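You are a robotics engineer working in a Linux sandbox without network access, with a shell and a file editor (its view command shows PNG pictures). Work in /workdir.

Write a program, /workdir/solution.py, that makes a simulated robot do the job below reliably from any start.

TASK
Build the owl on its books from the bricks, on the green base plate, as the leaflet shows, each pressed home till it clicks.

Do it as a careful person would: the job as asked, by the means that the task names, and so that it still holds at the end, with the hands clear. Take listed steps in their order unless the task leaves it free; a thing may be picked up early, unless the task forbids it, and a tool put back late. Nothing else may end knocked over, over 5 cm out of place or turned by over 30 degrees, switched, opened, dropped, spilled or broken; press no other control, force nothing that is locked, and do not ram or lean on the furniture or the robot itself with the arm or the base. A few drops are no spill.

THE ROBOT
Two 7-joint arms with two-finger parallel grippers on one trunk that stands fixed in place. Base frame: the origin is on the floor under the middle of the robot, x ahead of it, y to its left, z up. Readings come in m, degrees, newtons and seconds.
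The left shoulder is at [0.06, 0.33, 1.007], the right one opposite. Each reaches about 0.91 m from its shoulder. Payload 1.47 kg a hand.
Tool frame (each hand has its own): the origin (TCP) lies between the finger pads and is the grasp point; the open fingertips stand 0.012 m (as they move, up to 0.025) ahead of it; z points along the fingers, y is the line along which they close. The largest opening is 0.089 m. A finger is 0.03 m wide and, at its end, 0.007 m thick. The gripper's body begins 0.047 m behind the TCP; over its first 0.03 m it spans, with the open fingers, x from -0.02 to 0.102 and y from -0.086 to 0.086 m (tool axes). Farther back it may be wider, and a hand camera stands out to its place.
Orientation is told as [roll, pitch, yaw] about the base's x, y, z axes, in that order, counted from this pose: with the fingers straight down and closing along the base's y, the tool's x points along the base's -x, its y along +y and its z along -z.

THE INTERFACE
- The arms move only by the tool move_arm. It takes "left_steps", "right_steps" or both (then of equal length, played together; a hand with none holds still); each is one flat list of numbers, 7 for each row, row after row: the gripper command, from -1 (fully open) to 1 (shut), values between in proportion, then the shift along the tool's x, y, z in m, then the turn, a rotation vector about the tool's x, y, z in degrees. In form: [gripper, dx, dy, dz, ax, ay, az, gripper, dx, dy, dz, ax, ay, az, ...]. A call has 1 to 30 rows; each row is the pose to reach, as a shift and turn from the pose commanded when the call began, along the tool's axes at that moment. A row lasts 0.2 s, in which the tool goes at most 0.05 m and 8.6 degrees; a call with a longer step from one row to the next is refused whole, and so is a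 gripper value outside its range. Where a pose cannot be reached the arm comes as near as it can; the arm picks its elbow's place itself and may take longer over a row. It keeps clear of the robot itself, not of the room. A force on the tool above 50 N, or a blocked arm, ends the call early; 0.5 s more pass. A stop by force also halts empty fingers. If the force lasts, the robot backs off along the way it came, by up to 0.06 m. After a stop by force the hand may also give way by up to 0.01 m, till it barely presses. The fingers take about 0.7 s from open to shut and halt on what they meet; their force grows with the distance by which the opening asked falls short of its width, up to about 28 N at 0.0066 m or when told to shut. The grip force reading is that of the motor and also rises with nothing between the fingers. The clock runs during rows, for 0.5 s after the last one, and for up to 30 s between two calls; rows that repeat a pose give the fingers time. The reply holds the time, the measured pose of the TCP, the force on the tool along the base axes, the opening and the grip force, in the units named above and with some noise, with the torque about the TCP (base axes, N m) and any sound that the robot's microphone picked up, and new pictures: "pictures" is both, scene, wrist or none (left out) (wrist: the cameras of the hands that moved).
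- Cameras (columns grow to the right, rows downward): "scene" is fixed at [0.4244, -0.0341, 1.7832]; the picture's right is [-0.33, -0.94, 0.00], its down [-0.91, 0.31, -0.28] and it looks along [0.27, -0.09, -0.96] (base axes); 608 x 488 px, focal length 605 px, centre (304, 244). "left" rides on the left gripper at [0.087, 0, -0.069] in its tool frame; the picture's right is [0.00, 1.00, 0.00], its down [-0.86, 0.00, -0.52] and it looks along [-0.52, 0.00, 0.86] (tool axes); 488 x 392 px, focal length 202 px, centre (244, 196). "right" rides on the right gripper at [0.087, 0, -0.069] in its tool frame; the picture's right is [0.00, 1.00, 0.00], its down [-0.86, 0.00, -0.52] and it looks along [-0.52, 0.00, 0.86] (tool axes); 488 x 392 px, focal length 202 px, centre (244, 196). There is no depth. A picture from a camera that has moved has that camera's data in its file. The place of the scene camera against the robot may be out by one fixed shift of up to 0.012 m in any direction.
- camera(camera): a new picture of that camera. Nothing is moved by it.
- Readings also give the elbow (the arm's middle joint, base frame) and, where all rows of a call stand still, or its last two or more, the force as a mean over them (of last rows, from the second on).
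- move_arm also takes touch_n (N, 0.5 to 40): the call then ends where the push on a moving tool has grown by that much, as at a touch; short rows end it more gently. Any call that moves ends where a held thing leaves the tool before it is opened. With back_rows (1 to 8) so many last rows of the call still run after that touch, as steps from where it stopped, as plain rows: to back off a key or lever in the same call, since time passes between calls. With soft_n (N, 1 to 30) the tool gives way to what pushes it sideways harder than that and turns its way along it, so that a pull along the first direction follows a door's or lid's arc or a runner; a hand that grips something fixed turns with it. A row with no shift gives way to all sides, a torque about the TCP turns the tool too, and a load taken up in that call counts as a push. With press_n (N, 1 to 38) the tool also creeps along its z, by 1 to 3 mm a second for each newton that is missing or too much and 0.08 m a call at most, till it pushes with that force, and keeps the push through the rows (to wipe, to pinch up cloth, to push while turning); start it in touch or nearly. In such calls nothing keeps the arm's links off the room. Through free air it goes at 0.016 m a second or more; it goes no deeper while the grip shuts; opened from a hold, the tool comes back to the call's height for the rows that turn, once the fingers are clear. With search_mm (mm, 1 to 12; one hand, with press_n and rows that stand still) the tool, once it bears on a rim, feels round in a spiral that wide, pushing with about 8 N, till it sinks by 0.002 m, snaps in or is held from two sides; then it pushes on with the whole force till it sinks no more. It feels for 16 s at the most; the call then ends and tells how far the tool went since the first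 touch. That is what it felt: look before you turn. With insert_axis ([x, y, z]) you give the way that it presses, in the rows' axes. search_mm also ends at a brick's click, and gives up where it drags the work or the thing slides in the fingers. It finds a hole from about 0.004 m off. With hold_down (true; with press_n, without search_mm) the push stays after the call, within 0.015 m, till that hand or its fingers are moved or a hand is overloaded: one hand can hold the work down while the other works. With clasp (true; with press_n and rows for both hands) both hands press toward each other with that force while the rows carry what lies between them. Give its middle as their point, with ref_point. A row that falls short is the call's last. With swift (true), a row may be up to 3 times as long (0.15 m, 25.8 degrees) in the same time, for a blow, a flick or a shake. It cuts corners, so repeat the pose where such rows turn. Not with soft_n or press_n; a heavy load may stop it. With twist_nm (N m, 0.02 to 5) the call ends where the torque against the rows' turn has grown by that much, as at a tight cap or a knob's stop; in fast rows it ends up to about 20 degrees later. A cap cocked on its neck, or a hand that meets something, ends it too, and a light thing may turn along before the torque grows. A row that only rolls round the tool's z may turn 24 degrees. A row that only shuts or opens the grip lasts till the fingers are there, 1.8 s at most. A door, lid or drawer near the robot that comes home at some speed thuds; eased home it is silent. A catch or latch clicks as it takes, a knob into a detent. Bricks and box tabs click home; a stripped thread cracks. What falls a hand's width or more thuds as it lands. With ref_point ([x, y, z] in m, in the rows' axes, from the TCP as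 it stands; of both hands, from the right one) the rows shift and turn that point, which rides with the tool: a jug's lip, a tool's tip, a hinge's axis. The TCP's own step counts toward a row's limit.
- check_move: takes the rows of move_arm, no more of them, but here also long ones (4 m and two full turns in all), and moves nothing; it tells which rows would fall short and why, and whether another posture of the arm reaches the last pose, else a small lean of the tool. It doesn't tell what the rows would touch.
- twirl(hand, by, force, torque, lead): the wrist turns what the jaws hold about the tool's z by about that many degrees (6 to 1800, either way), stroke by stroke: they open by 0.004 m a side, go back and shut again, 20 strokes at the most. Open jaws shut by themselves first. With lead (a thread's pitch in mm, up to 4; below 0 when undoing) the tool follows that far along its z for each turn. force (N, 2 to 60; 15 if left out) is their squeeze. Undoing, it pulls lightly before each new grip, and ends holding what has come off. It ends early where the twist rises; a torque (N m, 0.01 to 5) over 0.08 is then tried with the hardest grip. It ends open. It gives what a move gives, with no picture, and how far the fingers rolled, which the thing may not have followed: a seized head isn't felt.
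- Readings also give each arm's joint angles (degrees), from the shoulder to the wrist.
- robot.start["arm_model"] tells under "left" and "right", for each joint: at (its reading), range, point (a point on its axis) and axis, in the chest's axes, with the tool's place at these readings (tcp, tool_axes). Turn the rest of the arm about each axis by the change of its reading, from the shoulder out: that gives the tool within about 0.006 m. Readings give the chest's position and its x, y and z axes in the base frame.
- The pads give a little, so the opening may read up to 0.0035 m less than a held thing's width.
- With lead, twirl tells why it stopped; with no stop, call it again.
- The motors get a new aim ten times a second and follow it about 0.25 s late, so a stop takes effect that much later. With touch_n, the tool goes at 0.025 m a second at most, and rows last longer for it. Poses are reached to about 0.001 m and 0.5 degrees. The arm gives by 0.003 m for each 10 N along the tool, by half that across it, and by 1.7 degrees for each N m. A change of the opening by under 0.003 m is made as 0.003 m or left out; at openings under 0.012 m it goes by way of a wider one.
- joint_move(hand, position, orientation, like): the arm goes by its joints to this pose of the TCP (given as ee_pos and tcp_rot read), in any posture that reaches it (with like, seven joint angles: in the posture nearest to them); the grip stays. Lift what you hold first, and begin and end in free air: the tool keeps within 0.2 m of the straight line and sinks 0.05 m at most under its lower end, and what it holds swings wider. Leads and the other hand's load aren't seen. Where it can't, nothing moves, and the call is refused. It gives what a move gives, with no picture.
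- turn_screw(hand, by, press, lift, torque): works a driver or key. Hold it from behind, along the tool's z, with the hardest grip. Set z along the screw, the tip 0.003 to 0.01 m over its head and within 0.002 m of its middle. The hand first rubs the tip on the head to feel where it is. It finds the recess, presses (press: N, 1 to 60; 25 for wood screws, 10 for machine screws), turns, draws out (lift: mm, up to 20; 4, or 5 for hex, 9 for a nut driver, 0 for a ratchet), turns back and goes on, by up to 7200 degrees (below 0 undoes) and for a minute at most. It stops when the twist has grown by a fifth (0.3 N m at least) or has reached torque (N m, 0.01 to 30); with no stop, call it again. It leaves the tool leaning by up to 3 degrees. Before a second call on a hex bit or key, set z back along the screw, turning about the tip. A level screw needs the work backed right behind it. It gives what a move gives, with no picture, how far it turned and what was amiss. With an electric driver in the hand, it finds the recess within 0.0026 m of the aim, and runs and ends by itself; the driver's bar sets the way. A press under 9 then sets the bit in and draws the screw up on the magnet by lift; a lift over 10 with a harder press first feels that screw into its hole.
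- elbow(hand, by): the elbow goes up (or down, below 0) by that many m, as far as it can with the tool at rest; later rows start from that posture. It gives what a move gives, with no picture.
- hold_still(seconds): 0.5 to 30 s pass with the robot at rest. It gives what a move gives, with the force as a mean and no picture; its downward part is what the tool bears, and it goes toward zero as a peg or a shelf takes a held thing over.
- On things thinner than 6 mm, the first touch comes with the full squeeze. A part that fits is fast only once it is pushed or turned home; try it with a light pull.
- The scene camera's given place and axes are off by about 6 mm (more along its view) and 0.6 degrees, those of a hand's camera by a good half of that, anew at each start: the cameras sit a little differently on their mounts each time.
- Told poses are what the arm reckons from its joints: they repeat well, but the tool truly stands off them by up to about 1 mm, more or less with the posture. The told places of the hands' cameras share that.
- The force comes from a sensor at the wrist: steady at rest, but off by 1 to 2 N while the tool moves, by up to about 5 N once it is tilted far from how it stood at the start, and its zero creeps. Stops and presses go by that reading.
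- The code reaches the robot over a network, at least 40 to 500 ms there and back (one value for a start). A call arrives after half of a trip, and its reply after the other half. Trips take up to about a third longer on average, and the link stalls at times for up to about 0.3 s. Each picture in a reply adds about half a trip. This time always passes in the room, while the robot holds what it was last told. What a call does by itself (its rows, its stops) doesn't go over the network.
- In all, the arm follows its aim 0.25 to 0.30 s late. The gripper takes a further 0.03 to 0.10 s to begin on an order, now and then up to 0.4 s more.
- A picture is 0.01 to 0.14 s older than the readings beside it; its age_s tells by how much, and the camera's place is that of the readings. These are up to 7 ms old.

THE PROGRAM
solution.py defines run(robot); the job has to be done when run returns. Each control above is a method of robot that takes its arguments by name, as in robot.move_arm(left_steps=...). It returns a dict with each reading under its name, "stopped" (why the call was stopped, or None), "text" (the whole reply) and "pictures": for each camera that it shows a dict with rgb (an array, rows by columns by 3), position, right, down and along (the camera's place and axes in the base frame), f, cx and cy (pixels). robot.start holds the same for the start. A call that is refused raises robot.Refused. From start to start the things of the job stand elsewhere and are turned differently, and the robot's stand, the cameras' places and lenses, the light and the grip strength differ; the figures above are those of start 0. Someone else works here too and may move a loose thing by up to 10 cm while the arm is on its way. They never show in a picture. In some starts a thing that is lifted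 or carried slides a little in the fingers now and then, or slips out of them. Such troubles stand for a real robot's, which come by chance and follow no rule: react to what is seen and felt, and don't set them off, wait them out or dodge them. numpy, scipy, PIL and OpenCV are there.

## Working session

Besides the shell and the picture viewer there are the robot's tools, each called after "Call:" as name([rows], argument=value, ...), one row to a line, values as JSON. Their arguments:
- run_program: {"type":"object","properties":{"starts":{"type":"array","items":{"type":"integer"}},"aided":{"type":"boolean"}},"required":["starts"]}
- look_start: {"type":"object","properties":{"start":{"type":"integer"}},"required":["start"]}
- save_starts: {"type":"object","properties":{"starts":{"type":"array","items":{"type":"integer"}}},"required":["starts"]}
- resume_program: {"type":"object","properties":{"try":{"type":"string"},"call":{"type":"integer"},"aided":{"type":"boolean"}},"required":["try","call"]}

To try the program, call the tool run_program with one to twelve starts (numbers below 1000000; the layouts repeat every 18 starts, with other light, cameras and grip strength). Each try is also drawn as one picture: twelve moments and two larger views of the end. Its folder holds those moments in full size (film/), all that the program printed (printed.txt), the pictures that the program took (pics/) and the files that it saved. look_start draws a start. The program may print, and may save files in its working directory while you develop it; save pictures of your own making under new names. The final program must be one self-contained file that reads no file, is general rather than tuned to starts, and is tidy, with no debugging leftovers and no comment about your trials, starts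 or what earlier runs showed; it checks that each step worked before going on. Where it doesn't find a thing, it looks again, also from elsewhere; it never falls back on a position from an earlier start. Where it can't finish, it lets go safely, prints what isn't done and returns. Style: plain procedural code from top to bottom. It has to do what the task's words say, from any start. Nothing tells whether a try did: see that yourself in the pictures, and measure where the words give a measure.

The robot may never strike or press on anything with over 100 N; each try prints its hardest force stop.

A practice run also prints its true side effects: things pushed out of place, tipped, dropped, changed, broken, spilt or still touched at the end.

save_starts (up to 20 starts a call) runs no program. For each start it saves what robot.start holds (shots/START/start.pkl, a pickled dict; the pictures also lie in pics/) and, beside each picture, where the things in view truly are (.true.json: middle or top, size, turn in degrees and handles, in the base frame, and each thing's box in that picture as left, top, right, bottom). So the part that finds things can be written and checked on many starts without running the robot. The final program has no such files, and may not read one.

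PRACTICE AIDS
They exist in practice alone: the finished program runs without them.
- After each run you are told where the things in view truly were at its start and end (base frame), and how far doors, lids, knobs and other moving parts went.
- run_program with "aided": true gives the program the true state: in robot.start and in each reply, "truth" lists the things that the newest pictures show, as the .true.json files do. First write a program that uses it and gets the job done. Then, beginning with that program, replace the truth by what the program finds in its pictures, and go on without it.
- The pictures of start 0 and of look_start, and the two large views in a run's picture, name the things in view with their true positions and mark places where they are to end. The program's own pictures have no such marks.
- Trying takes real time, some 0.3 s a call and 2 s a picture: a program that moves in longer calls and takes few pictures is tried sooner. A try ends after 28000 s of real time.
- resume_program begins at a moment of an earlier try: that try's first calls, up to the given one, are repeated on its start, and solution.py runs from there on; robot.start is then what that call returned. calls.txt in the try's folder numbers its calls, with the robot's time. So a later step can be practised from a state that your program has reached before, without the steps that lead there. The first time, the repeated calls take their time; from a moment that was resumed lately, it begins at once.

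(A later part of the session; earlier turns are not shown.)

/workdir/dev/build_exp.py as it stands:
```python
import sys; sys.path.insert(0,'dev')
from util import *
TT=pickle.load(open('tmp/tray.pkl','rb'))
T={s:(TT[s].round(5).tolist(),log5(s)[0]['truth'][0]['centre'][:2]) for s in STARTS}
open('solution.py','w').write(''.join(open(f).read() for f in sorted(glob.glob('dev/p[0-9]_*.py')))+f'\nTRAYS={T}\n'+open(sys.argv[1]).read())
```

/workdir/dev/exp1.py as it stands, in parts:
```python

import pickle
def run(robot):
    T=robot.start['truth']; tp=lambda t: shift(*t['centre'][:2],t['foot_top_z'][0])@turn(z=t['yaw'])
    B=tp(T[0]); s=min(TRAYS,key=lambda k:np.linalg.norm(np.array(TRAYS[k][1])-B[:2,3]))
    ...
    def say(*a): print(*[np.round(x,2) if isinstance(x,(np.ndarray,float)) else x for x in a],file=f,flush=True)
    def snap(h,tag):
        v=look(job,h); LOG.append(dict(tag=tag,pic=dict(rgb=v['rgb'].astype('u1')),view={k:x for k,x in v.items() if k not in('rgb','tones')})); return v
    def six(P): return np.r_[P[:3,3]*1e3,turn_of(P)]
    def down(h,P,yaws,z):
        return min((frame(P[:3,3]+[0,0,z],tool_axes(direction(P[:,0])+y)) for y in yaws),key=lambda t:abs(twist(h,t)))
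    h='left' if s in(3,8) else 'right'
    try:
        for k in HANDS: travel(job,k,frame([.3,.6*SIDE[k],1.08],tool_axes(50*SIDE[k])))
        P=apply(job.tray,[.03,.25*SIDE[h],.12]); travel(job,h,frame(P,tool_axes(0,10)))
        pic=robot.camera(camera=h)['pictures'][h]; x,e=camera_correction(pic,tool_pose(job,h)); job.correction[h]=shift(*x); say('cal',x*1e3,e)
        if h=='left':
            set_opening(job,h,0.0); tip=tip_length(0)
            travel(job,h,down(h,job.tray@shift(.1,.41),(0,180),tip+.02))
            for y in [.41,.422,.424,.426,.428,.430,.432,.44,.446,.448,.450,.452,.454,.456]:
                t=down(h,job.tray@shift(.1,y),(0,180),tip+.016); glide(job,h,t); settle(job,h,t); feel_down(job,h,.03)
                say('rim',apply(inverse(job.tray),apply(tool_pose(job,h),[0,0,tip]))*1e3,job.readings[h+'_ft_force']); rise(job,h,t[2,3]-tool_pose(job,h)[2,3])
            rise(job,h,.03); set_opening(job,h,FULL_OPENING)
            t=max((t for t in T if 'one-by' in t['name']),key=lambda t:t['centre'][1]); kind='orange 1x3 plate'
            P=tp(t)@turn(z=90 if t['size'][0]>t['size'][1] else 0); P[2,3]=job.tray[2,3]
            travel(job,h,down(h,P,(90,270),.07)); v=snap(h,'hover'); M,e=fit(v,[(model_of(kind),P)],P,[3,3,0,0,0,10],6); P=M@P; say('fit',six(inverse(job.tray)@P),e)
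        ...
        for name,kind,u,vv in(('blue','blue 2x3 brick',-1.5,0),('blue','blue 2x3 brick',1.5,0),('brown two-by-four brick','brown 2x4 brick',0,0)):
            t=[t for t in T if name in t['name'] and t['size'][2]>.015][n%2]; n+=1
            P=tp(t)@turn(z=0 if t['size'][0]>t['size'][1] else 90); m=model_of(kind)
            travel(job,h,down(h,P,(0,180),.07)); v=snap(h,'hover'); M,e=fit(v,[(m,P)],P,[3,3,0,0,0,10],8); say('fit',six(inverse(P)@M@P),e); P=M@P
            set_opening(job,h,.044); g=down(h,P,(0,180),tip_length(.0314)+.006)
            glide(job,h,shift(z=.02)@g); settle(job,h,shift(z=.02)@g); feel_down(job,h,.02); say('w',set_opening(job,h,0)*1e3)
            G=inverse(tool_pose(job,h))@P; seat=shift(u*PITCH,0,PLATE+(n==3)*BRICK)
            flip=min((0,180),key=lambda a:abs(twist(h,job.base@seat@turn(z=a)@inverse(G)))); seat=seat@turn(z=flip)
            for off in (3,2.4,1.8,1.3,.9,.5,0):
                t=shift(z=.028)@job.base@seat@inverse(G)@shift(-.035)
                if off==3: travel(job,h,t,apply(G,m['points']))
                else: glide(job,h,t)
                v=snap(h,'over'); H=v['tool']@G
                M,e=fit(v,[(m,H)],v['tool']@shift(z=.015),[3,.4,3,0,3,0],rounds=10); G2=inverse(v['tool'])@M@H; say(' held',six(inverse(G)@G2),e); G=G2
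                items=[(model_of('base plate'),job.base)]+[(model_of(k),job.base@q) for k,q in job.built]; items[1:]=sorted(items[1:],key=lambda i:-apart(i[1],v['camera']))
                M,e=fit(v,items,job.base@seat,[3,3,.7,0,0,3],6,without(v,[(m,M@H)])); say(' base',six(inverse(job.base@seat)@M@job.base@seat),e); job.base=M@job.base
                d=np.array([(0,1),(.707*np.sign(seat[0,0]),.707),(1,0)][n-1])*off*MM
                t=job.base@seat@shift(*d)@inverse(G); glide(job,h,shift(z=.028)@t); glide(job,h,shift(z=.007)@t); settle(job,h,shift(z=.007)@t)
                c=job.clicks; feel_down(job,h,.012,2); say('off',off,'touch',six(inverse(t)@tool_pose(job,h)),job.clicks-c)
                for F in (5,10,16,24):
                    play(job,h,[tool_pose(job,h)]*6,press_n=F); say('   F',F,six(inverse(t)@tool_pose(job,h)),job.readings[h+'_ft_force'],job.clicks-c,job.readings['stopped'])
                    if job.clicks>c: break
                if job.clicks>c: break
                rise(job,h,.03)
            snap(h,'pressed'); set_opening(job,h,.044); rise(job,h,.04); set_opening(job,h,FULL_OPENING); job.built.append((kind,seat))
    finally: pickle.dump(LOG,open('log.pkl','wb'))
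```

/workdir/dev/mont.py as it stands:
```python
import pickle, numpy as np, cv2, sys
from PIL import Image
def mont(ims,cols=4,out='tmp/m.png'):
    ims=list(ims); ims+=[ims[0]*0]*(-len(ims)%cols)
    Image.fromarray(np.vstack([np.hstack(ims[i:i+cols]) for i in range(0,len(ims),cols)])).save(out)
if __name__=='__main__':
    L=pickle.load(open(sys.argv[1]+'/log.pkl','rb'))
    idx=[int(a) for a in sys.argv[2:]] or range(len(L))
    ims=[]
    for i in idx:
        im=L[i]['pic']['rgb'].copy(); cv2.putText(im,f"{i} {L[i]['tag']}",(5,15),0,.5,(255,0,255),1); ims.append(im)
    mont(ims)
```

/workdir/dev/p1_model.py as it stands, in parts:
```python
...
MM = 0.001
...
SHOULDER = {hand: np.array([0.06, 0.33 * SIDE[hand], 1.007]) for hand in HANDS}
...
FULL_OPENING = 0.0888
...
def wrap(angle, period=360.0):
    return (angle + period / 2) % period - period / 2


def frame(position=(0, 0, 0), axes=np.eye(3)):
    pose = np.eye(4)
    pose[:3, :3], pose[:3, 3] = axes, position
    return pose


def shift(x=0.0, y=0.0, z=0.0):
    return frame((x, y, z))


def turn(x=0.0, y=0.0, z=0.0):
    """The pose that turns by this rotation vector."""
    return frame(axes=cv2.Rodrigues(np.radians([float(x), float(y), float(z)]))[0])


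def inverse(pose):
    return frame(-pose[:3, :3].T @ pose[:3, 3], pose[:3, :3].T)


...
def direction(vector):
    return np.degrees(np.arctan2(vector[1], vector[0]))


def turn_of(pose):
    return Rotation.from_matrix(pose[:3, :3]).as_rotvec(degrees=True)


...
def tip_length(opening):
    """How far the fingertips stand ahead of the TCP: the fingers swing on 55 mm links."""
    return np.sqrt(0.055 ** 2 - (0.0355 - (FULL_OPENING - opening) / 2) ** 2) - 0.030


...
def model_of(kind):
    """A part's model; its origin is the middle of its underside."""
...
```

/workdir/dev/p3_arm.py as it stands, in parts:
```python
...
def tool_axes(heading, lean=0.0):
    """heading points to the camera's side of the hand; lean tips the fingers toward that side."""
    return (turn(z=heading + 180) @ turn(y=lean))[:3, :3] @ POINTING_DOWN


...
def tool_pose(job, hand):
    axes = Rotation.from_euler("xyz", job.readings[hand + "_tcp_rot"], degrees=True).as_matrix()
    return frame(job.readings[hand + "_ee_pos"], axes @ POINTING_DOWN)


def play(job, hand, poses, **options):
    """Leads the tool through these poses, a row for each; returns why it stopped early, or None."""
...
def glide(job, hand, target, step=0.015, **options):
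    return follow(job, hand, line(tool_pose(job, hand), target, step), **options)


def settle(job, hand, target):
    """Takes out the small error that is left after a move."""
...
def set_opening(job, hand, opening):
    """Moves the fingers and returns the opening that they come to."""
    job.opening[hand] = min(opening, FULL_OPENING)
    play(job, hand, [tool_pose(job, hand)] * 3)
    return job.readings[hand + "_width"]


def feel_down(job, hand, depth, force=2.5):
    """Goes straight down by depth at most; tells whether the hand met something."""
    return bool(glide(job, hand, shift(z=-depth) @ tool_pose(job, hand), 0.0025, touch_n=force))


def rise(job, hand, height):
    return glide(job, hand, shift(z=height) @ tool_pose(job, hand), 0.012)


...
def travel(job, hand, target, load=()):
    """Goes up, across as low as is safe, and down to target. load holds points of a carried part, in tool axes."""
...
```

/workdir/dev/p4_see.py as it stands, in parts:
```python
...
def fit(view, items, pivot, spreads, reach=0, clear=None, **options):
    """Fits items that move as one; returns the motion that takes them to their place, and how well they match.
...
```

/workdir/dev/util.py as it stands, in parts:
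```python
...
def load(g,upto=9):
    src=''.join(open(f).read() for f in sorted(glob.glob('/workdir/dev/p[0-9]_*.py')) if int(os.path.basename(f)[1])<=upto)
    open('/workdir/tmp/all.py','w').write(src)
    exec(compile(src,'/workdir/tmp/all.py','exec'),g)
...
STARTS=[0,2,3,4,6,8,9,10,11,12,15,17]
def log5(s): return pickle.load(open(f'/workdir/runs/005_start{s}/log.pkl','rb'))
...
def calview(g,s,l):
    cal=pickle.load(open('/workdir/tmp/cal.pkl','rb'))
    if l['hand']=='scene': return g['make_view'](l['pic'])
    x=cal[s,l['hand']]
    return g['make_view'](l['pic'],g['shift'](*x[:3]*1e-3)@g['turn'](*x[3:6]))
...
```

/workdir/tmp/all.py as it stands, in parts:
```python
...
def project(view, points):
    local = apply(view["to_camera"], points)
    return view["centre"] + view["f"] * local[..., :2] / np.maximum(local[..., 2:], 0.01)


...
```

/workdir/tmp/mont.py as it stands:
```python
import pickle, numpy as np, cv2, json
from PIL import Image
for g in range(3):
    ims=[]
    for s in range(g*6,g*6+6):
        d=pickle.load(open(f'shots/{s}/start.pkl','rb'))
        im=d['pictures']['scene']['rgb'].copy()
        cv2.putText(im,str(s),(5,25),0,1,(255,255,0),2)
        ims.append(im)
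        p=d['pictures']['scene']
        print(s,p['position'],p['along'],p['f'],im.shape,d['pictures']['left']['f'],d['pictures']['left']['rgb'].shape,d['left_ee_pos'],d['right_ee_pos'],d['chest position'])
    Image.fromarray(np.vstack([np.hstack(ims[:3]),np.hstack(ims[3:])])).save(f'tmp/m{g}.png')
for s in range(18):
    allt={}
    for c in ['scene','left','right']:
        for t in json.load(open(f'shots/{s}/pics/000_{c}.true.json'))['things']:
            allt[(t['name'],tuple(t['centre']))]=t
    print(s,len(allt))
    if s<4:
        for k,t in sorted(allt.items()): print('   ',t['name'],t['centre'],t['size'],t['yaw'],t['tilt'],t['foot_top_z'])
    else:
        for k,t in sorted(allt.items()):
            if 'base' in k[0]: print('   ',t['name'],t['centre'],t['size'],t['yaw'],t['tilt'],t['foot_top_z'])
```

```bash
cd /workdir && tr -s ' ' < runs/006_start12/out.txt | cut -c1-120 | sed -n '40,44p;47,51p;55,70p'; tr -s ' ' < runs/006_start17/out.txt | cut -c1-120 | tail -5; grep -n -i "click" runs/006_start12/calls.txt | head; tail -3 runs/006_start12/calls.txt | cut -c1-300; tail -5 runs/006_start12/printed.txt; cat > tmp/b.py <<'E'
import sys; sys.path.insert(0,'dev')
from util import *
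L=pickle.load(open('runs/006_start3/log.pkl','rb'))
mont([cv2.resize(l['pic']['rgb'][150:330,154:334],None,fx=2.5,fy=2.5,interpolation=cv2.INTER_CUBIC) for l in L],3)
E
python tmp/b.py
```

```text
 base [-0.3 -0.2 -0.1 0. 0. -0.03] 0.4724099
off 0.5 touch [ 0.4 -0.62 -2.99 -0.1 0.35 0.18] 0
 F 5 [ 0.49 -0.66 -2.99 -0.1 0.35 0.18] [-1.8, -1.1, 3.8] 0 None
 F 10 [ 0.46 -0.75 -2.69 -0.1 0.25 0.18] [-4.4, -2.5, 9.5] 0 None
 F 16 [ 0.29 -0.45 -0.59 -0.1 0.55 0.18] [-6.4, -3.7, 15.7] 0 None
 base [ 3.87 3.35 -0.14 0. 0. 0.05] -0.2603526
off 0 touch [ 0.27 -0.09 -2.05 0.3 -0.17 0.22] 0
 F 5 [ 0.42 -0.26 -1.46 0.1 0.13 0.42] [-2.4, -0.8, 5.5] 0 None
 F 10 [ 0.52 -0.3 -1.46 0. 0.13 0.42] [-4.4, -1.6, 9.1] 0 None
 F 16 [ 0.48 -0.39 -1.46 0. 0.03 0.42] [-8.5, -3.9, 16.1] 0 None
 held [-0.07 0.48 -0.71 0. -0.14 0. ] 0.28171986
 base [-1.34 0.25 0.28 0. 0. -0.13] 0.3647889
off 3 touch [-0.33 -0.32 -3.88 -0. 0.06 0.02] 0
 F 5 [ 0.09 -1.14 -3.57 0.3 0.06 -0.08] [0.1, -1.2, 4.8] 0 None
 F 10 [ 0.42 -1.93 -3.87 0.4 0.16 -0.08] [0.1, -0.7, 8.6] 0 None
 F 16 [ 1.56 -2.28 -1.07 0.5 0.26 0.02] [0.6, 0.0, 8.7] 0 None
 F 24 [ 1.58 -2.49 1.33 0.5 0.26 0.02] [-6.2, -4.4, 23.6] 1 None
fit [-1.02 0.29 0. 0. 0. -0.2 ] 0.4743955
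w 31.7
 held [ 0.6 -0.24 -0.38 -0. 0.08 0. ] 0.25473988
 base [ 0.61 -0.1 0.07 0. 0. 0.01] 0.41013896
off 3 touch [ 0.6 -0.53 -4.44 -0. 0.38 0.22] 0
 F 5 [ 1.08 -0.95 -4.53 0.1 0.18 0.32] [0.0, -0.3, 4.9] 0 None
 F 10 [ 1.23 -1.11 -4.33 -0. 0.28 0.42] [-2.5, -1.6, 9.7] 0 None
 F 16 [ 1.34 -1.37 -4.03 -0. 0.18 0.32] [-5.3, -3.6, 15.4] 1 None
off 1.3 touch [-0.25 -0.1 -4.62 0.1 0.24 0.23] 0
 F 5 [ 0.22 0.38 -3.52 -0.3 0.14 0.23] [-0.1, 0.0, 4.5] 0 None
 F 10 [ 0.31 0.41 -3.42 -0.2 0.04 0.23] [-2.6, -2.0, 9.6] 0 None
 F 16 [ 0.37 0.53 -3.22 -0.2 0.04 0.23] [-5.6, -4.5, 16.2] 0 None
 F 24 [ 0.42 0.68 0.08 -0.1 0.04 0.23] [-8.3, -6.9, 22.5] 1 None
155 254.6 s move_arm
156 256.4 s move_arm
157 258.0 s move_arm
```

View /workdir/tmp/m.png

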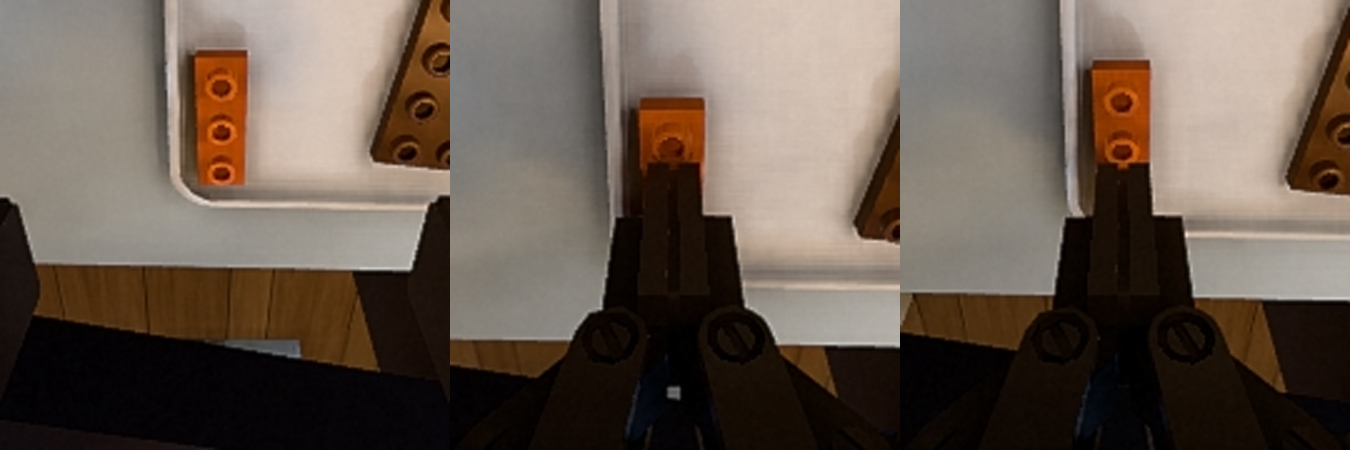

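```bash
cd /workdir
python - <<'E'
s=open('/workdir/dev/exp1.py').read()
a=s.index("        if h=='left':\n"); b=s.index("        n=0\n"); c=s.index("                d=np.array([(0,1)"); d=s.index("            snap(h,'pressed')")
s=s[:a]+'''        def rt(): 
            return turn(z=direction(tool_pose(job,h)[:3,3]-SHOULDER[h]))[:3,:3]
        def nudge(d,n=3,**kw): return play(job,h,[shift(*rt()@np.array(d)*MM)@tool_pose(job,h)]*n,**kw)
        def F(): return np.array(job.readings[h+'_ft_force'])@rt()
        if h=='left':
            t=max((t for t in T if 'one-by' in t['name']),key=lambda t:t['centre'][1]); kind='orange 1x3 plate'
            P=tp(t)@turn(z=90 if t['size'][0]>t['size'][1] else 0); P[2,3]=job.tray[2,3]
            def see(P,reach):
                set_opening(job,h,FULL_OPENING); travel(job,h,down(h,P,(90,270),.07)); v=snap(h,'hover'); M,e=fit(v,[(model_of(kind),P)],P,[3,3,0,0,0,10],reach,rounds=12); P=M@P; say('fit',six(inverse(job.tray)@P),e); return P
            P=see(P,6)
            set_opening(job,h,0); g=down(h,P,(90,270),tip_length(0))
            glide(job,h,shift(z=.016)@g); settle(job,h,shift(z=.016)@g); say('met',feel_down(job,h,.016),six(inverse(g)@tool_pose(job,h)))
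            nudge([0,0,-1.2]); say(F()); glide(job,h,shift(*job.tray[:3,:3]@[.035,-.012,0])@tool_pose(job,h),.004); say(F(),six(inverse(g)@tool_pose(job,h))); rise(job,h,.03)
            P=see(shift(*job.tray[:3,:3]@[.02,-.006,0])@P,35)
            set_opening(job,h,.0125); g=down(h,P,(90,270),tip_length(.009))
            glide(job,h,shift(z=.014)@g); settle(job,h,shift(z=.014)@g); say('met',feel_down(job,h,.012),six(inverse(g)@tool_pose(job,h))); rise(job,h,.0004)
            say('w',set_opening(job,h,0)*1e3,F(),six(inverse(g)@tool_pose(job,h))); snap(h,'pinch'); rise(job,h,.04); snap(h,'up'); say('w',job.readings[h+'_width']*1e3)
            feel_down(job,h,.04); set_opening(job,h,.02); rise(job,h,.04); set_opening(job,h,0)
            g=frame(B[:3,3]+[0,0,tip_length(0)],tool_axes(0)); travel(job,h,shift(z=.02)@g); say('base met',feel_down(job,h,.02),six(inverse(g)@tool_pose(job,h)))
            nudge([0,0,-1.2]); say(F()); glide(job,h,shift(-.04)@tool_pose(job,h),.004); say(F()); rise(job,h,.03)
            for p in ([.42,.29],[.6,.38],[.70,.1]):
                g=frame([*p,job.tray[2,3]+tip_length(0)],tool_axes(20)); travel(job,h,shift(z=.01)@g); feel_down(job,h,.02); g=tool_pose(job,h); say('at',p,job.readings[h+'_joint angles'],F())
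                for d in ([0,0,-2],[0,0,-2],[0,0,0],[-2,0,0],[0,2,0],[0,-2,0],[2,0,0],[0,0,4]):
                    nudge(d); say('  ',d,F(),(tool_pose(job,h)-g)[:3,3]@rt()*1e3)
                try:
                    nudge([0,0,0],10,press_n=20,soft_n=1); say('  soft',F(),(tool_pose(job,h)-g)[:3,3]@rt()*1e3,turn_of(inverse(g)@tool_pose(job,h)))
                    nudge([0,0,0]); say('  after',F())
                except robot.Refused as e: say(e)
                rise(job,h,.03)
            return
'''+s[b:c].replace("(3,2.4,1.8,1.3,.9,.5,0)","(3,)")+'''                t=job.base@seat@inverse(G); glide(job,h,shift(z=.028)@t); glide(job,h,shift(z=.006)@t); settle(job,h,shift(z=.006)@t); F0=F()
                c=job.clicks; feel_down(job,h,.012,1.5); say('touch',six(inverse(t)@tool_pose(job,h)),F()-F0)
                C=np.array([[.3,0,.17],[0,.3,0],[.17,0,.3]])
                for Fz in (3,6,10,14,18,22,26,30,34,38):
                    if n==2: nudge([0,0,0],6,press_n=Fz,soft_n=1)
                    else: nudge(C@(F()-F0-[0,0,Fz]))
                    say('   F',Fz,six(inverse(t)@tool_pose(job,h)),F()-F0,job.clicks-c,job.readings['stopped'])
                    if job.clicks>c and n<3: break
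                nudge(C@(F()-F0)); say('relax',F()-F0)
'''+s[d:]
open('/workdir/dev/exp2.py','w').write(s.replace("import pickle\n","import pickle\nnp.set_printoptions(suppress=True)\n"))
E
python dev/build_exp.py dev/exp2.py && python -c "import solution"
```

```text
(no output)
```

Call:
run_program(starts=[3,12], aided=true)

```text
start 3: the program ran to its end; ended at 157 s after 79 calls; force stops 0; side effects: none; picture: runs/007_start3/film.png
truly, at the start (base frame, m): green base plate middle [0.571, 0.02, 0.75], turned -13.0 degrees; blue two-by-three brick middle [0.615, -0.161, 0.756], turned 72.0 degrees; blue two-by-three brick middle [0.745, -0.297, 0.756], turned 42.0 degrees; red two-by-four brick middle [0.577, 0.317, 0.756], turned 28.0 degrees; orange one-by-three building plate middle [0.424, 0.178, 0.75], turned 37.0 degrees; brown two-by-two building plate middle [0.668, -0.235, 0.75], turned 107.0 degrees; orange one-by-three building plate middle [0.375, 0.375, 0.75], turned -165.0 degrees; brown two-by-four brick middle [0.682, -0.131, 0.756], turned -170.0 degrees; brown two-by-two brick middle [0.559, -0.261, 0.756], turned -2.0 degrees; white two-by-two brick middle [0.668, -0.349, 0.756], turned 44.0 degrees; brown two-by-two brick middle [0.622, -0.398, 0.756], turned 21.0 degrees; brown two-by-two sloped brick middle [0.467, 0.268, 0.756], turned 65.0 degrees; white two-by-two brick middle [0.723, -0.228, 0.756], turned -108.0 degrees; brown two-by-two sloped brick middle [0.514, 0.446, 0.751], turned -164.0 degrees; orange two-by-three building plate middle [0.609, 0.167, 0.75], turned 155.0 degrees; brown two-by-four building plate middle [0.499, 0.157, 0.75], turned 89.0 degrees
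truly, at the end (base frame, m): green base plate middle [0.571, 0.02, 0.75], turned -13.0 degrees; blue two-by-three brick middle [0.615, -0.161, 0.756], turned 72.0 degrees; blue two-by-three brick middle [0.746, -0.297, 0.756], turned 42.0 degrees; red two-by-four brick middle [0.578, 0.317, 0.756], turned 28.0 degrees; orange one-by-three building plate middle [0.425, 0.178, 0.75], turned 37.0 degrees; brown two-by-two building plate middle [0.668, -0.235, 0.75], turned 107.0 degrees; orange one-by-three building plate middle [0.374, 0.375, 0.75], turned -165.0 degrees; brown two-by-four brick middle [0.682, -0.131, 0.756], turned -170.0 degrees; brown two-by-two brick middle [0.559, -0.261, 0.756], turned -2.0 degrees; white two-by-two brick middle [0.669, -0.349, 0.756], turned 44.0 degrees; brown two-by-two brick middle [0.623, -0.398, 0.756], turned 21.0 degrees; brown two-by-two sloped brick middle [0.467, 0.268, 0.756], turned 65.0 degrees; white two-by-two brick middle [0.723, -0.228, 0.756], turned -108.0 degrees; brown two-by-two sloped brick middle [0.514, 0.446, 0.751], turned -164.0 degrees; orange two-by-three building plate middle [0.609, 0.167, 0.75], turned 155.0 degrees; brown two-by-four building plate middle [0.5, 0.157, 0.75], turned 89.0 degrees

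start 12: the program ran to its end; ended at 155 s after 91 calls; force stops 0; side effects: none; picture: runs/007_start12/film.png
truly, at the start (base frame, m): green base plate middle [0.532, -0.024, 0.748], turned 158.0 degrees; blue two-by-three brick middle [0.507, -0.27, 0.754], turned 79.0 degrees; blue two-by-three brick middle [0.568, -0.437, 0.754], turned 140.0 degrees; red two-by-four brick middle [0.576, 0.227, 0.754], turned -86.0 degrees; orange one-by-three building plate middle [0.493, 0.098, 0.748], turned 39.0 degrees; brown two-by-two building plate middle [0.569, -0.301, 0.748], turned 85.0 degrees; orange one-by-three building plate middle [0.706, 0.327, 0.748], turned 30.0 degrees; brown two-by-four brick middle [0.608, -0.188, 0.754], turned 149.0 degrees; brown two-by-two brick middle [0.462, -0.212, 0.754], turned -156.0 degrees; white two-by-two brick middle [0.431, -0.403, 0.754], turned 147.0 degrees; brown two-by-two brick middle [0.582, -0.378, 0.754], turned 115.0 degrees; brown two-by-two sloped brick middle [0.523, 0.344, 0.754], turned -144.0 degrees; white two-by-two brick middle [0.631, -0.311, 0.754], turned -80.0 degrees; brown two-by-two sloped brick middle [0.571, 0.112, 0.754], turned 94.0 degrees; orange two-by-three building plate middle [0.64, 0.142, 0.748], turned 84.0 degrees; brown two-by-four building plate middle [0.696, 0.18, 0.748], turned 78.0 degrees
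truly, at the end (base frame, m): green base plate middle [0.527, -0.028, 0.748], turned 158.0 degrees; blue two-by-three brick middle [0.548, -0.04, 0.765], turned -22.0 degrees; blue two-by-three brick middle [0.504, -0.02, 0.761], turned 158.0 degrees; red two-by-four brick middle [0.576, 0.227, 0.754], turned -86.0 degrees; orange one-by-three building plate middle [0.493, 0.098, 0.748], turned 39.0 degrees; brown two-by-two building plate middle [0.569, -0.301, 0.748], turned 85.0 degrees; orange one-by-three building plate middle [0.706, 0.327, 0.748], turned 30.0 degrees; brown two-by-four brick middle [0.526, -0.031, 0.786], turned 158.0 degrees; brown two-by-two brick middle [0.462, -0.212, 0.754], turned -156.0 degrees; white two-by-two brick middle [0.431, -0.403, 0.754], turned 147.0 degrees; brown two-by-two brick middle [0.582, -0.378, 0.754], turned 115.0 degrees; brown two-by-two sloped brick middle [0.523, 0.344, 0.754], turned -144.0 degrees; white two-by-two brick middle [0.631, -0.311, 0.754], turned -80.0 degrees; brown two-by-two sloped brick middle [0.571, 0.112, 0.754], turned 94.0 degrees; orange two-by-three building plate middle [0.64, 0.142, 0.748], turned 84.0 degrees; brown two-by-four building plate middle [0.696, 0.18, 0.748], turned 78.0 degrees
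```

```bash
cd /workdir && cat runs/007_start3/out.txt runs/007_start12/out.txt | tr -s ' ' | cut -c1-120
```

```text
cal [-1.02 1.58 -3.57] 0.5220996
fit [-123.36 421.97 0. 0. 0. -88.02] 0.50467163
met True [ -0.72 0.11 -10.82 -0.2 0. -0.42]
[0.01 0.1 2.7 ]
[0.67 0.53 0. ] [34.6 13.18 -9.82 -0.2 0. -0.42]
fit [-125.92 422.01 0. 0. 0. -87.88] 0.2667312
met True [ 0.14 -0. -7.18 0.3 -0.1 0.32]
w 9.5 [0.34 0.25 0. ] [ 0.05 -0.03 -7.18 0.3 -0.1 0.32]
w 9.5
base met True [ 0.9 0. -10.82 -0. -0.3 -0. ]
[0.19 0.46 2.4 ]
[1.23 1.77 2.8 ]
at [0.42, 0.29] [3.9, 3.0, 2.4, 151.4, -0.4, 25.6, 26.7] [0.68 0.18 0.5 ]
 [0, 0, -2] [-0.92 0.1 4.2 ] [ 0. 0. -0.4]
 [0, 0, -2] [-2.51 -0.08 7.5 ] [-0.11 0.09 -1. ]
 [0, 0, 0] [-2.52 0.02 7.4 ] [-0.01 0.1 -1. ]
 [-2, 0, 0] [0.95 0.51 5.8 ] [-0.21 0.08 -0.9 ]
 [0, 2, 0] [ 1.26 -3.18 5.3 ] [-0.25 0.48 -0.8 ]
 [0, -2, 0] [1.25 0.54 5.1 ] [-0.24 0.38 -0.8 ]
 [2, 0, 0] [-2.74 0.2 7.5 ] [-0.14 0.39 -1. ]
 [0, 0, 4] [ 0.23 -0.28 1. ] [ 0.18 0.22 -0.3 ]
 soft [-1.09 -1.03 19.7 ] [-0.15 -0.42 -2.7 ] [ 0.4 1.8 -0.21]
 after [-1.19 -1.04 19.8 ]
at [0.6, 0.38] [-3.3, 29.9, -2.2, 111.5, 1.8, 38.5, 13.6] [ 0.92 0.21 -0.1 ]
 [0, 0, -2] [-0.89 0.18 3.7 ] [ 0.3 -0.03 0. ]
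 [0, 0, -2] [-2.69 0.25 7.6 ] [ 0.4 -0.04 -0.1 ]
 [0, 0, 0] [-2.59 0.24 7.5 ] [ 0.4 -0.04 -0.1 ]
 [-2, 0, 0] [0.4 1.07 5.8 ] [ 0.3 -0.03 0. ]
 [0, 2, 0] [ 1.71 -1.06 4.9 ] [0.21 0.08 0.1 ]
 [0, -2, 0] [1.1 1. 5.4] [0.31 0.07 0. ]
 [2, 0, 0] [-0.96 0.49 6.6 ] [ 0.41 0.06 -0.1 ]
 [0, 0, 4] [0.53 0.25 0.3 ] [0.31 0.07 0. ]
 soft [-0.68 0.26 20.1 ] [ 0.41 0.06 -0.1 ] [-0.1 -0.1 -0. ]
 after [-0.67 0.36 20. ]
at [0.7, 0.1] [19.1, 56.2, 1.2, 65.0, -1.3, 59.1, 40.3] [0.85 0.3 0.5 ]
 [0, 0, -2] [-1.31 0.38 3.4 ] [0. 0. 0.]
 [0, 0, -2] [-3.2 0.34 6.4 ] [ 0.03 -0.09 0. ]
 [0, 0, 0] [-3.2 0.34 6.3 ] [ 0.03 -0.09 0. ]
 [-2, 0, 0] [4.1 0.41 3.8 ] [-0.41 -0.04 0. ]
 [0, 2, 0] [ 3.45 -1.31 3.8 ] [-0.44 0.05 0. ]
 [0, -2, 0] [ 3.42 -0.05 4. ] [-0.44 0.05 0. ]
 [2, 0, 0] [-2.98 0.31 6.3 ] [-0.32 -0.01 0. ]
 [0, 0, 4] [0.97 0.24 0.4 ] [-0.32 -0.01 0. ]
 soft [ 2.45 0.88 17.9 ] [-0.35 0.09 0. ] [-0.4 0.1 -0. ]
 after [ 2.16 0.78 18. ]
cal [-0.37 -2.02 -2.56] 0.38308358
fit [-0.47 -0.4 0. 0. 0. 0.32] 0.4936785
w 31.7
 held [-1.01 -0.27 -0.45 -0. -0.41 0. ] 0.32831556
 base [ 0.75 -0.9 -0.41 0. 0. -0.51] 0.46918273
touch [ 0.51 0.66 -4.16 0.2 0.31 -0.43] [ 0.12 -0.19 0.4 ]
 F 3 [ 0.11 1.26 -3.86 0.3 0.41 -0.43] [ 0.38 -0.34 2.2 ] 0 None
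 F 6 [ 0.11 1.26 -3.86 0.3 0.31 -0.43] [-1.18 -0.23 4.3 ] 0 None
 F 10 [ 0.02 1.3 -3.86 0.5 0.41 -0.44] [1.8 0.09 5.7 ] 0 None
 F 14 [ 0.02 1.3 -3.86 0.5 0.41 -0.44] [-0.09 0.05 9.6 ] 0 None
 F 18 [-0.13 1.47 -3.86 0.7 0.61 -0.44] [ 1.08 -0.53 11.1 ] 0 None
 F 22 [-0.18 1.6 -3.85 0.9 0.61 -0.44] [ 1.06 0.42 14.9 ] 0 None
 F 26 [-0.27 1.64 -3.75 1.1 0.81 -0.34] [ 2.04 -0.28 19.8 ] 0 None
 F 30 [-0.27 1.64 -3.35 1.3 1.01 -0.34] [ 2.21 -0.39 22.4 ] 0 None
 F 34 [-0.76 1.74 -1.85 1.4 1.21 -0.45] [ 2.64 0.52 24.7 ] 0 None
 F 38 [-0.61 1.57 -1.15 1.6 1.21 -0.35] [ 3.84 -0.19 28. ] 0 None
relax [ 0.39 0.46 16.4 ]
fit [ 0.16 1.05 0. 0. 0. -0.45] 0.46370906
w 31.7
 held [ 0.28 -0.28 -0.24 0. -0.03 0. ] 0.2496289
 base [ 0.18 -0.02 0.01 0. 0. -0.01] 0.30977654
touch [-0.2 -0.11 -3.16 0.1 -0.23 0.03] [-0.16 0.11 0. ]
 F 3 [-0.46 -0.22 -3.16 -0.1 0.27 0.03] [ 0.62 -0.68 2.9 ] 0 None
 F 6 [-0.46 -0.21 -3.06 0. 0.27 0.02] [-0.12 0.7 4.8 ] 0 None
 F 10 [-0.42 -0.12 -2.86 0.1 0.37 0.02] [-1.19 0.22 9.4 ] 0 None
 F 14 [-0.45 -0.21 -2.56 0.3 0.57 0.02] [-0.62 -0.54 13.4 ] 0 None
 F 18 [-0.11 0.1 -0.16 0.3 0.37 0.02] [-3.26 -0.65 18.7 ] 1 None
relax [-2.49 0.27 11.3 ]
fit [-0.62 1.07 0. 0. 0. -0.22] 0.49614418
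w 31.7
 held [ 0.16 -0.09 -0.2 -0. 0.17 0. ] 0.24345756
 base [0.17 0.54 0.16 0. 0. 0.06] 0.3752964
touch [ 0.24 -0.91 -8.14 0.2 -0.03 -0.24] [ -0.28 -1.72 -10.7 ]
 F 3 [ 0.09 -0.74 -8.14 0.5 0.17 -0.24] [ 0.71 -1.29 -6.3 ] 0 None
 F 6 [-0.07 -0.34 -8.04 0.7 0.37 -0.24] [-0.1 -0.53 -0.6 ] 0 None
 F 10 [-0.23 0.05 -8.04 1. 0.57 -0.34] [ 0.22 -0.02 3.3 ] 0 None
 F 14 [-0.68 0.02 -7.54 1.2 0.67 -0.34] [-0.06 0.28 7. ] 0 None
 F 18 [-1.14 0.21 -7.24 1.5 0.87 -0.35] [2.5 0.17 9.9 ] 0 None
 F 22 [-1.54 0.27 -5.93 1.7 0.97 -0.45] [ 2.79 1.17 12.5 ] 0 None
 F 26 [-1.67 0.21 -5.53 1.8 1.07 -0.35] [ 1.96 0.99 16.5 ] 0 None
 F 30 [-1.82 0.38 -5.33 1.9 1.37 -0.36] [ 2.53 0.03 21.2 ] 0 None
 F 34 [-4.43 4.18 6.28 1.4 0.87 -0.15] [3.77 0.3 9.3 ] 0 None
 F 38 [-4.54 4.44 7.58 2.5 1.17 -0.06] [ 5.22 -0.41 18.3 ] 0 None
relax [ 0.53 -0.1 12.8 ]
```

```bash
cd /workdir
cat > tmp/a.py <<'E'
import sys; sys.path.insert(0,'dev')
from util import *
load(globals())
S={}
for s in STARTS:
    for l in log5(s)[1:]:
        v=calview(globals(),s,l); rgb=v['rgb']; z=l['truth'][0]['foot_top_z'][0] if l['truth'] else 0
        br=rgb[:230].min(2); white=np.median(rgb[:230][br>np.percentile(br,70)-1],0)
        hsv=cv2.cvtColor(rgb/white,cv2.COLOR_RGB2HSV)
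        for t in l['truth']:
            c=np.array(t['centre']); px=project(v,c)
            if not(15<px[0]<470 and 15<px[1]<215): continue
            P=c+np.random.uniform(-1,1,(60,3))*[.006,.006,.002]+[0,0,t['size'][2]/2-.005]; q=project(v,P).round().astype(int).clip(0,[487,391])
            x=hsv[q[:,1],q[:,0]]; S.setdefault(t['name'].split()[0],[]).append(np.median(np.c_[wrap(x[:,0]-120)+120,x[:,1]*x[:,2],x[:,2],x[:,2]*(1-x[:,1])],0))
        m=(hsv[...,0]>34)&(hsv[...,0]<70)&(hsv[...,1]*hsv[...,2]>.55); m[230:]=0
        if m.sum()>150 and l['hand']=='right': x=hsv[m]; S.setdefault('yellow',[]).append(np.median(np.c_[x[:,0],x[:,1]*x[:,2],x[:,2],x[:,2]*(1-x[:,1])],0))
for k,x in S.items(): print(k,len(x),*[n+str(np.percentile(np.array(x)[:,i],[0,3,50,97,100]).round(2 if i else 0)) for i,n in enumerate(['hue','chr','max','min'])])
E
python tmp/a.py
```

```text
red 42 hue[-1.  4.  6. 12. 15.] chr[0.36 0.41 0.65 0.74 0.76] max[0.51 0.59 0.73 0.88 0.91] min[0.01 0.01 0.04 0.46 0.56]
orange 160 hue[13. 16. 25. 27. 28.] chr[0.35 0.5  0.77 0.86 0.95] max[0.57 0.72 0.9  1.   1.02] min[0.   0.01 0.07 0.48 0.66]
brown 349 hue[16. 21. 29. 32. 34.] chr[0.09 0.16 0.32 0.41 0.48] max[0.24 0.29 0.4  0.64 0.75] min[0.01 0.01 0.06 0.46 0.63]
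green 109 hue[ 62.  77. 132. 141. 142.] chr[0.19 0.3  0.38 0.44 0.46] max[0.35 0.38 0.46 0.59 0.63] min[0.02 0.02 0.06 0.26 0.33]
blue 92 hue[214. 215. 219. 236. 254.] chr[0.15 0.23 0.51 0.6  0.61] max[0.46 0.5  0.61 0.78 0.8 ] min[0.   0.02 0.07 0.53 0.58]
white 115 hue[ -1.  22.  33. 219. 268.] chr[0.01 0.01 0.06 0.12 0.16] max[0.64 0.71 0.94 1.03 1.05] min[0.61 0.68 0.87 0.96 0.98]
yellow 68 hue[37. 38. 40. 42. 42.] chr[0.6  0.61 0.75 0.81 0.86] max[0.63 0.66 0.83 0.93 0.95] min[0.01 0.01 0.04 0.14 0.2 ]
```

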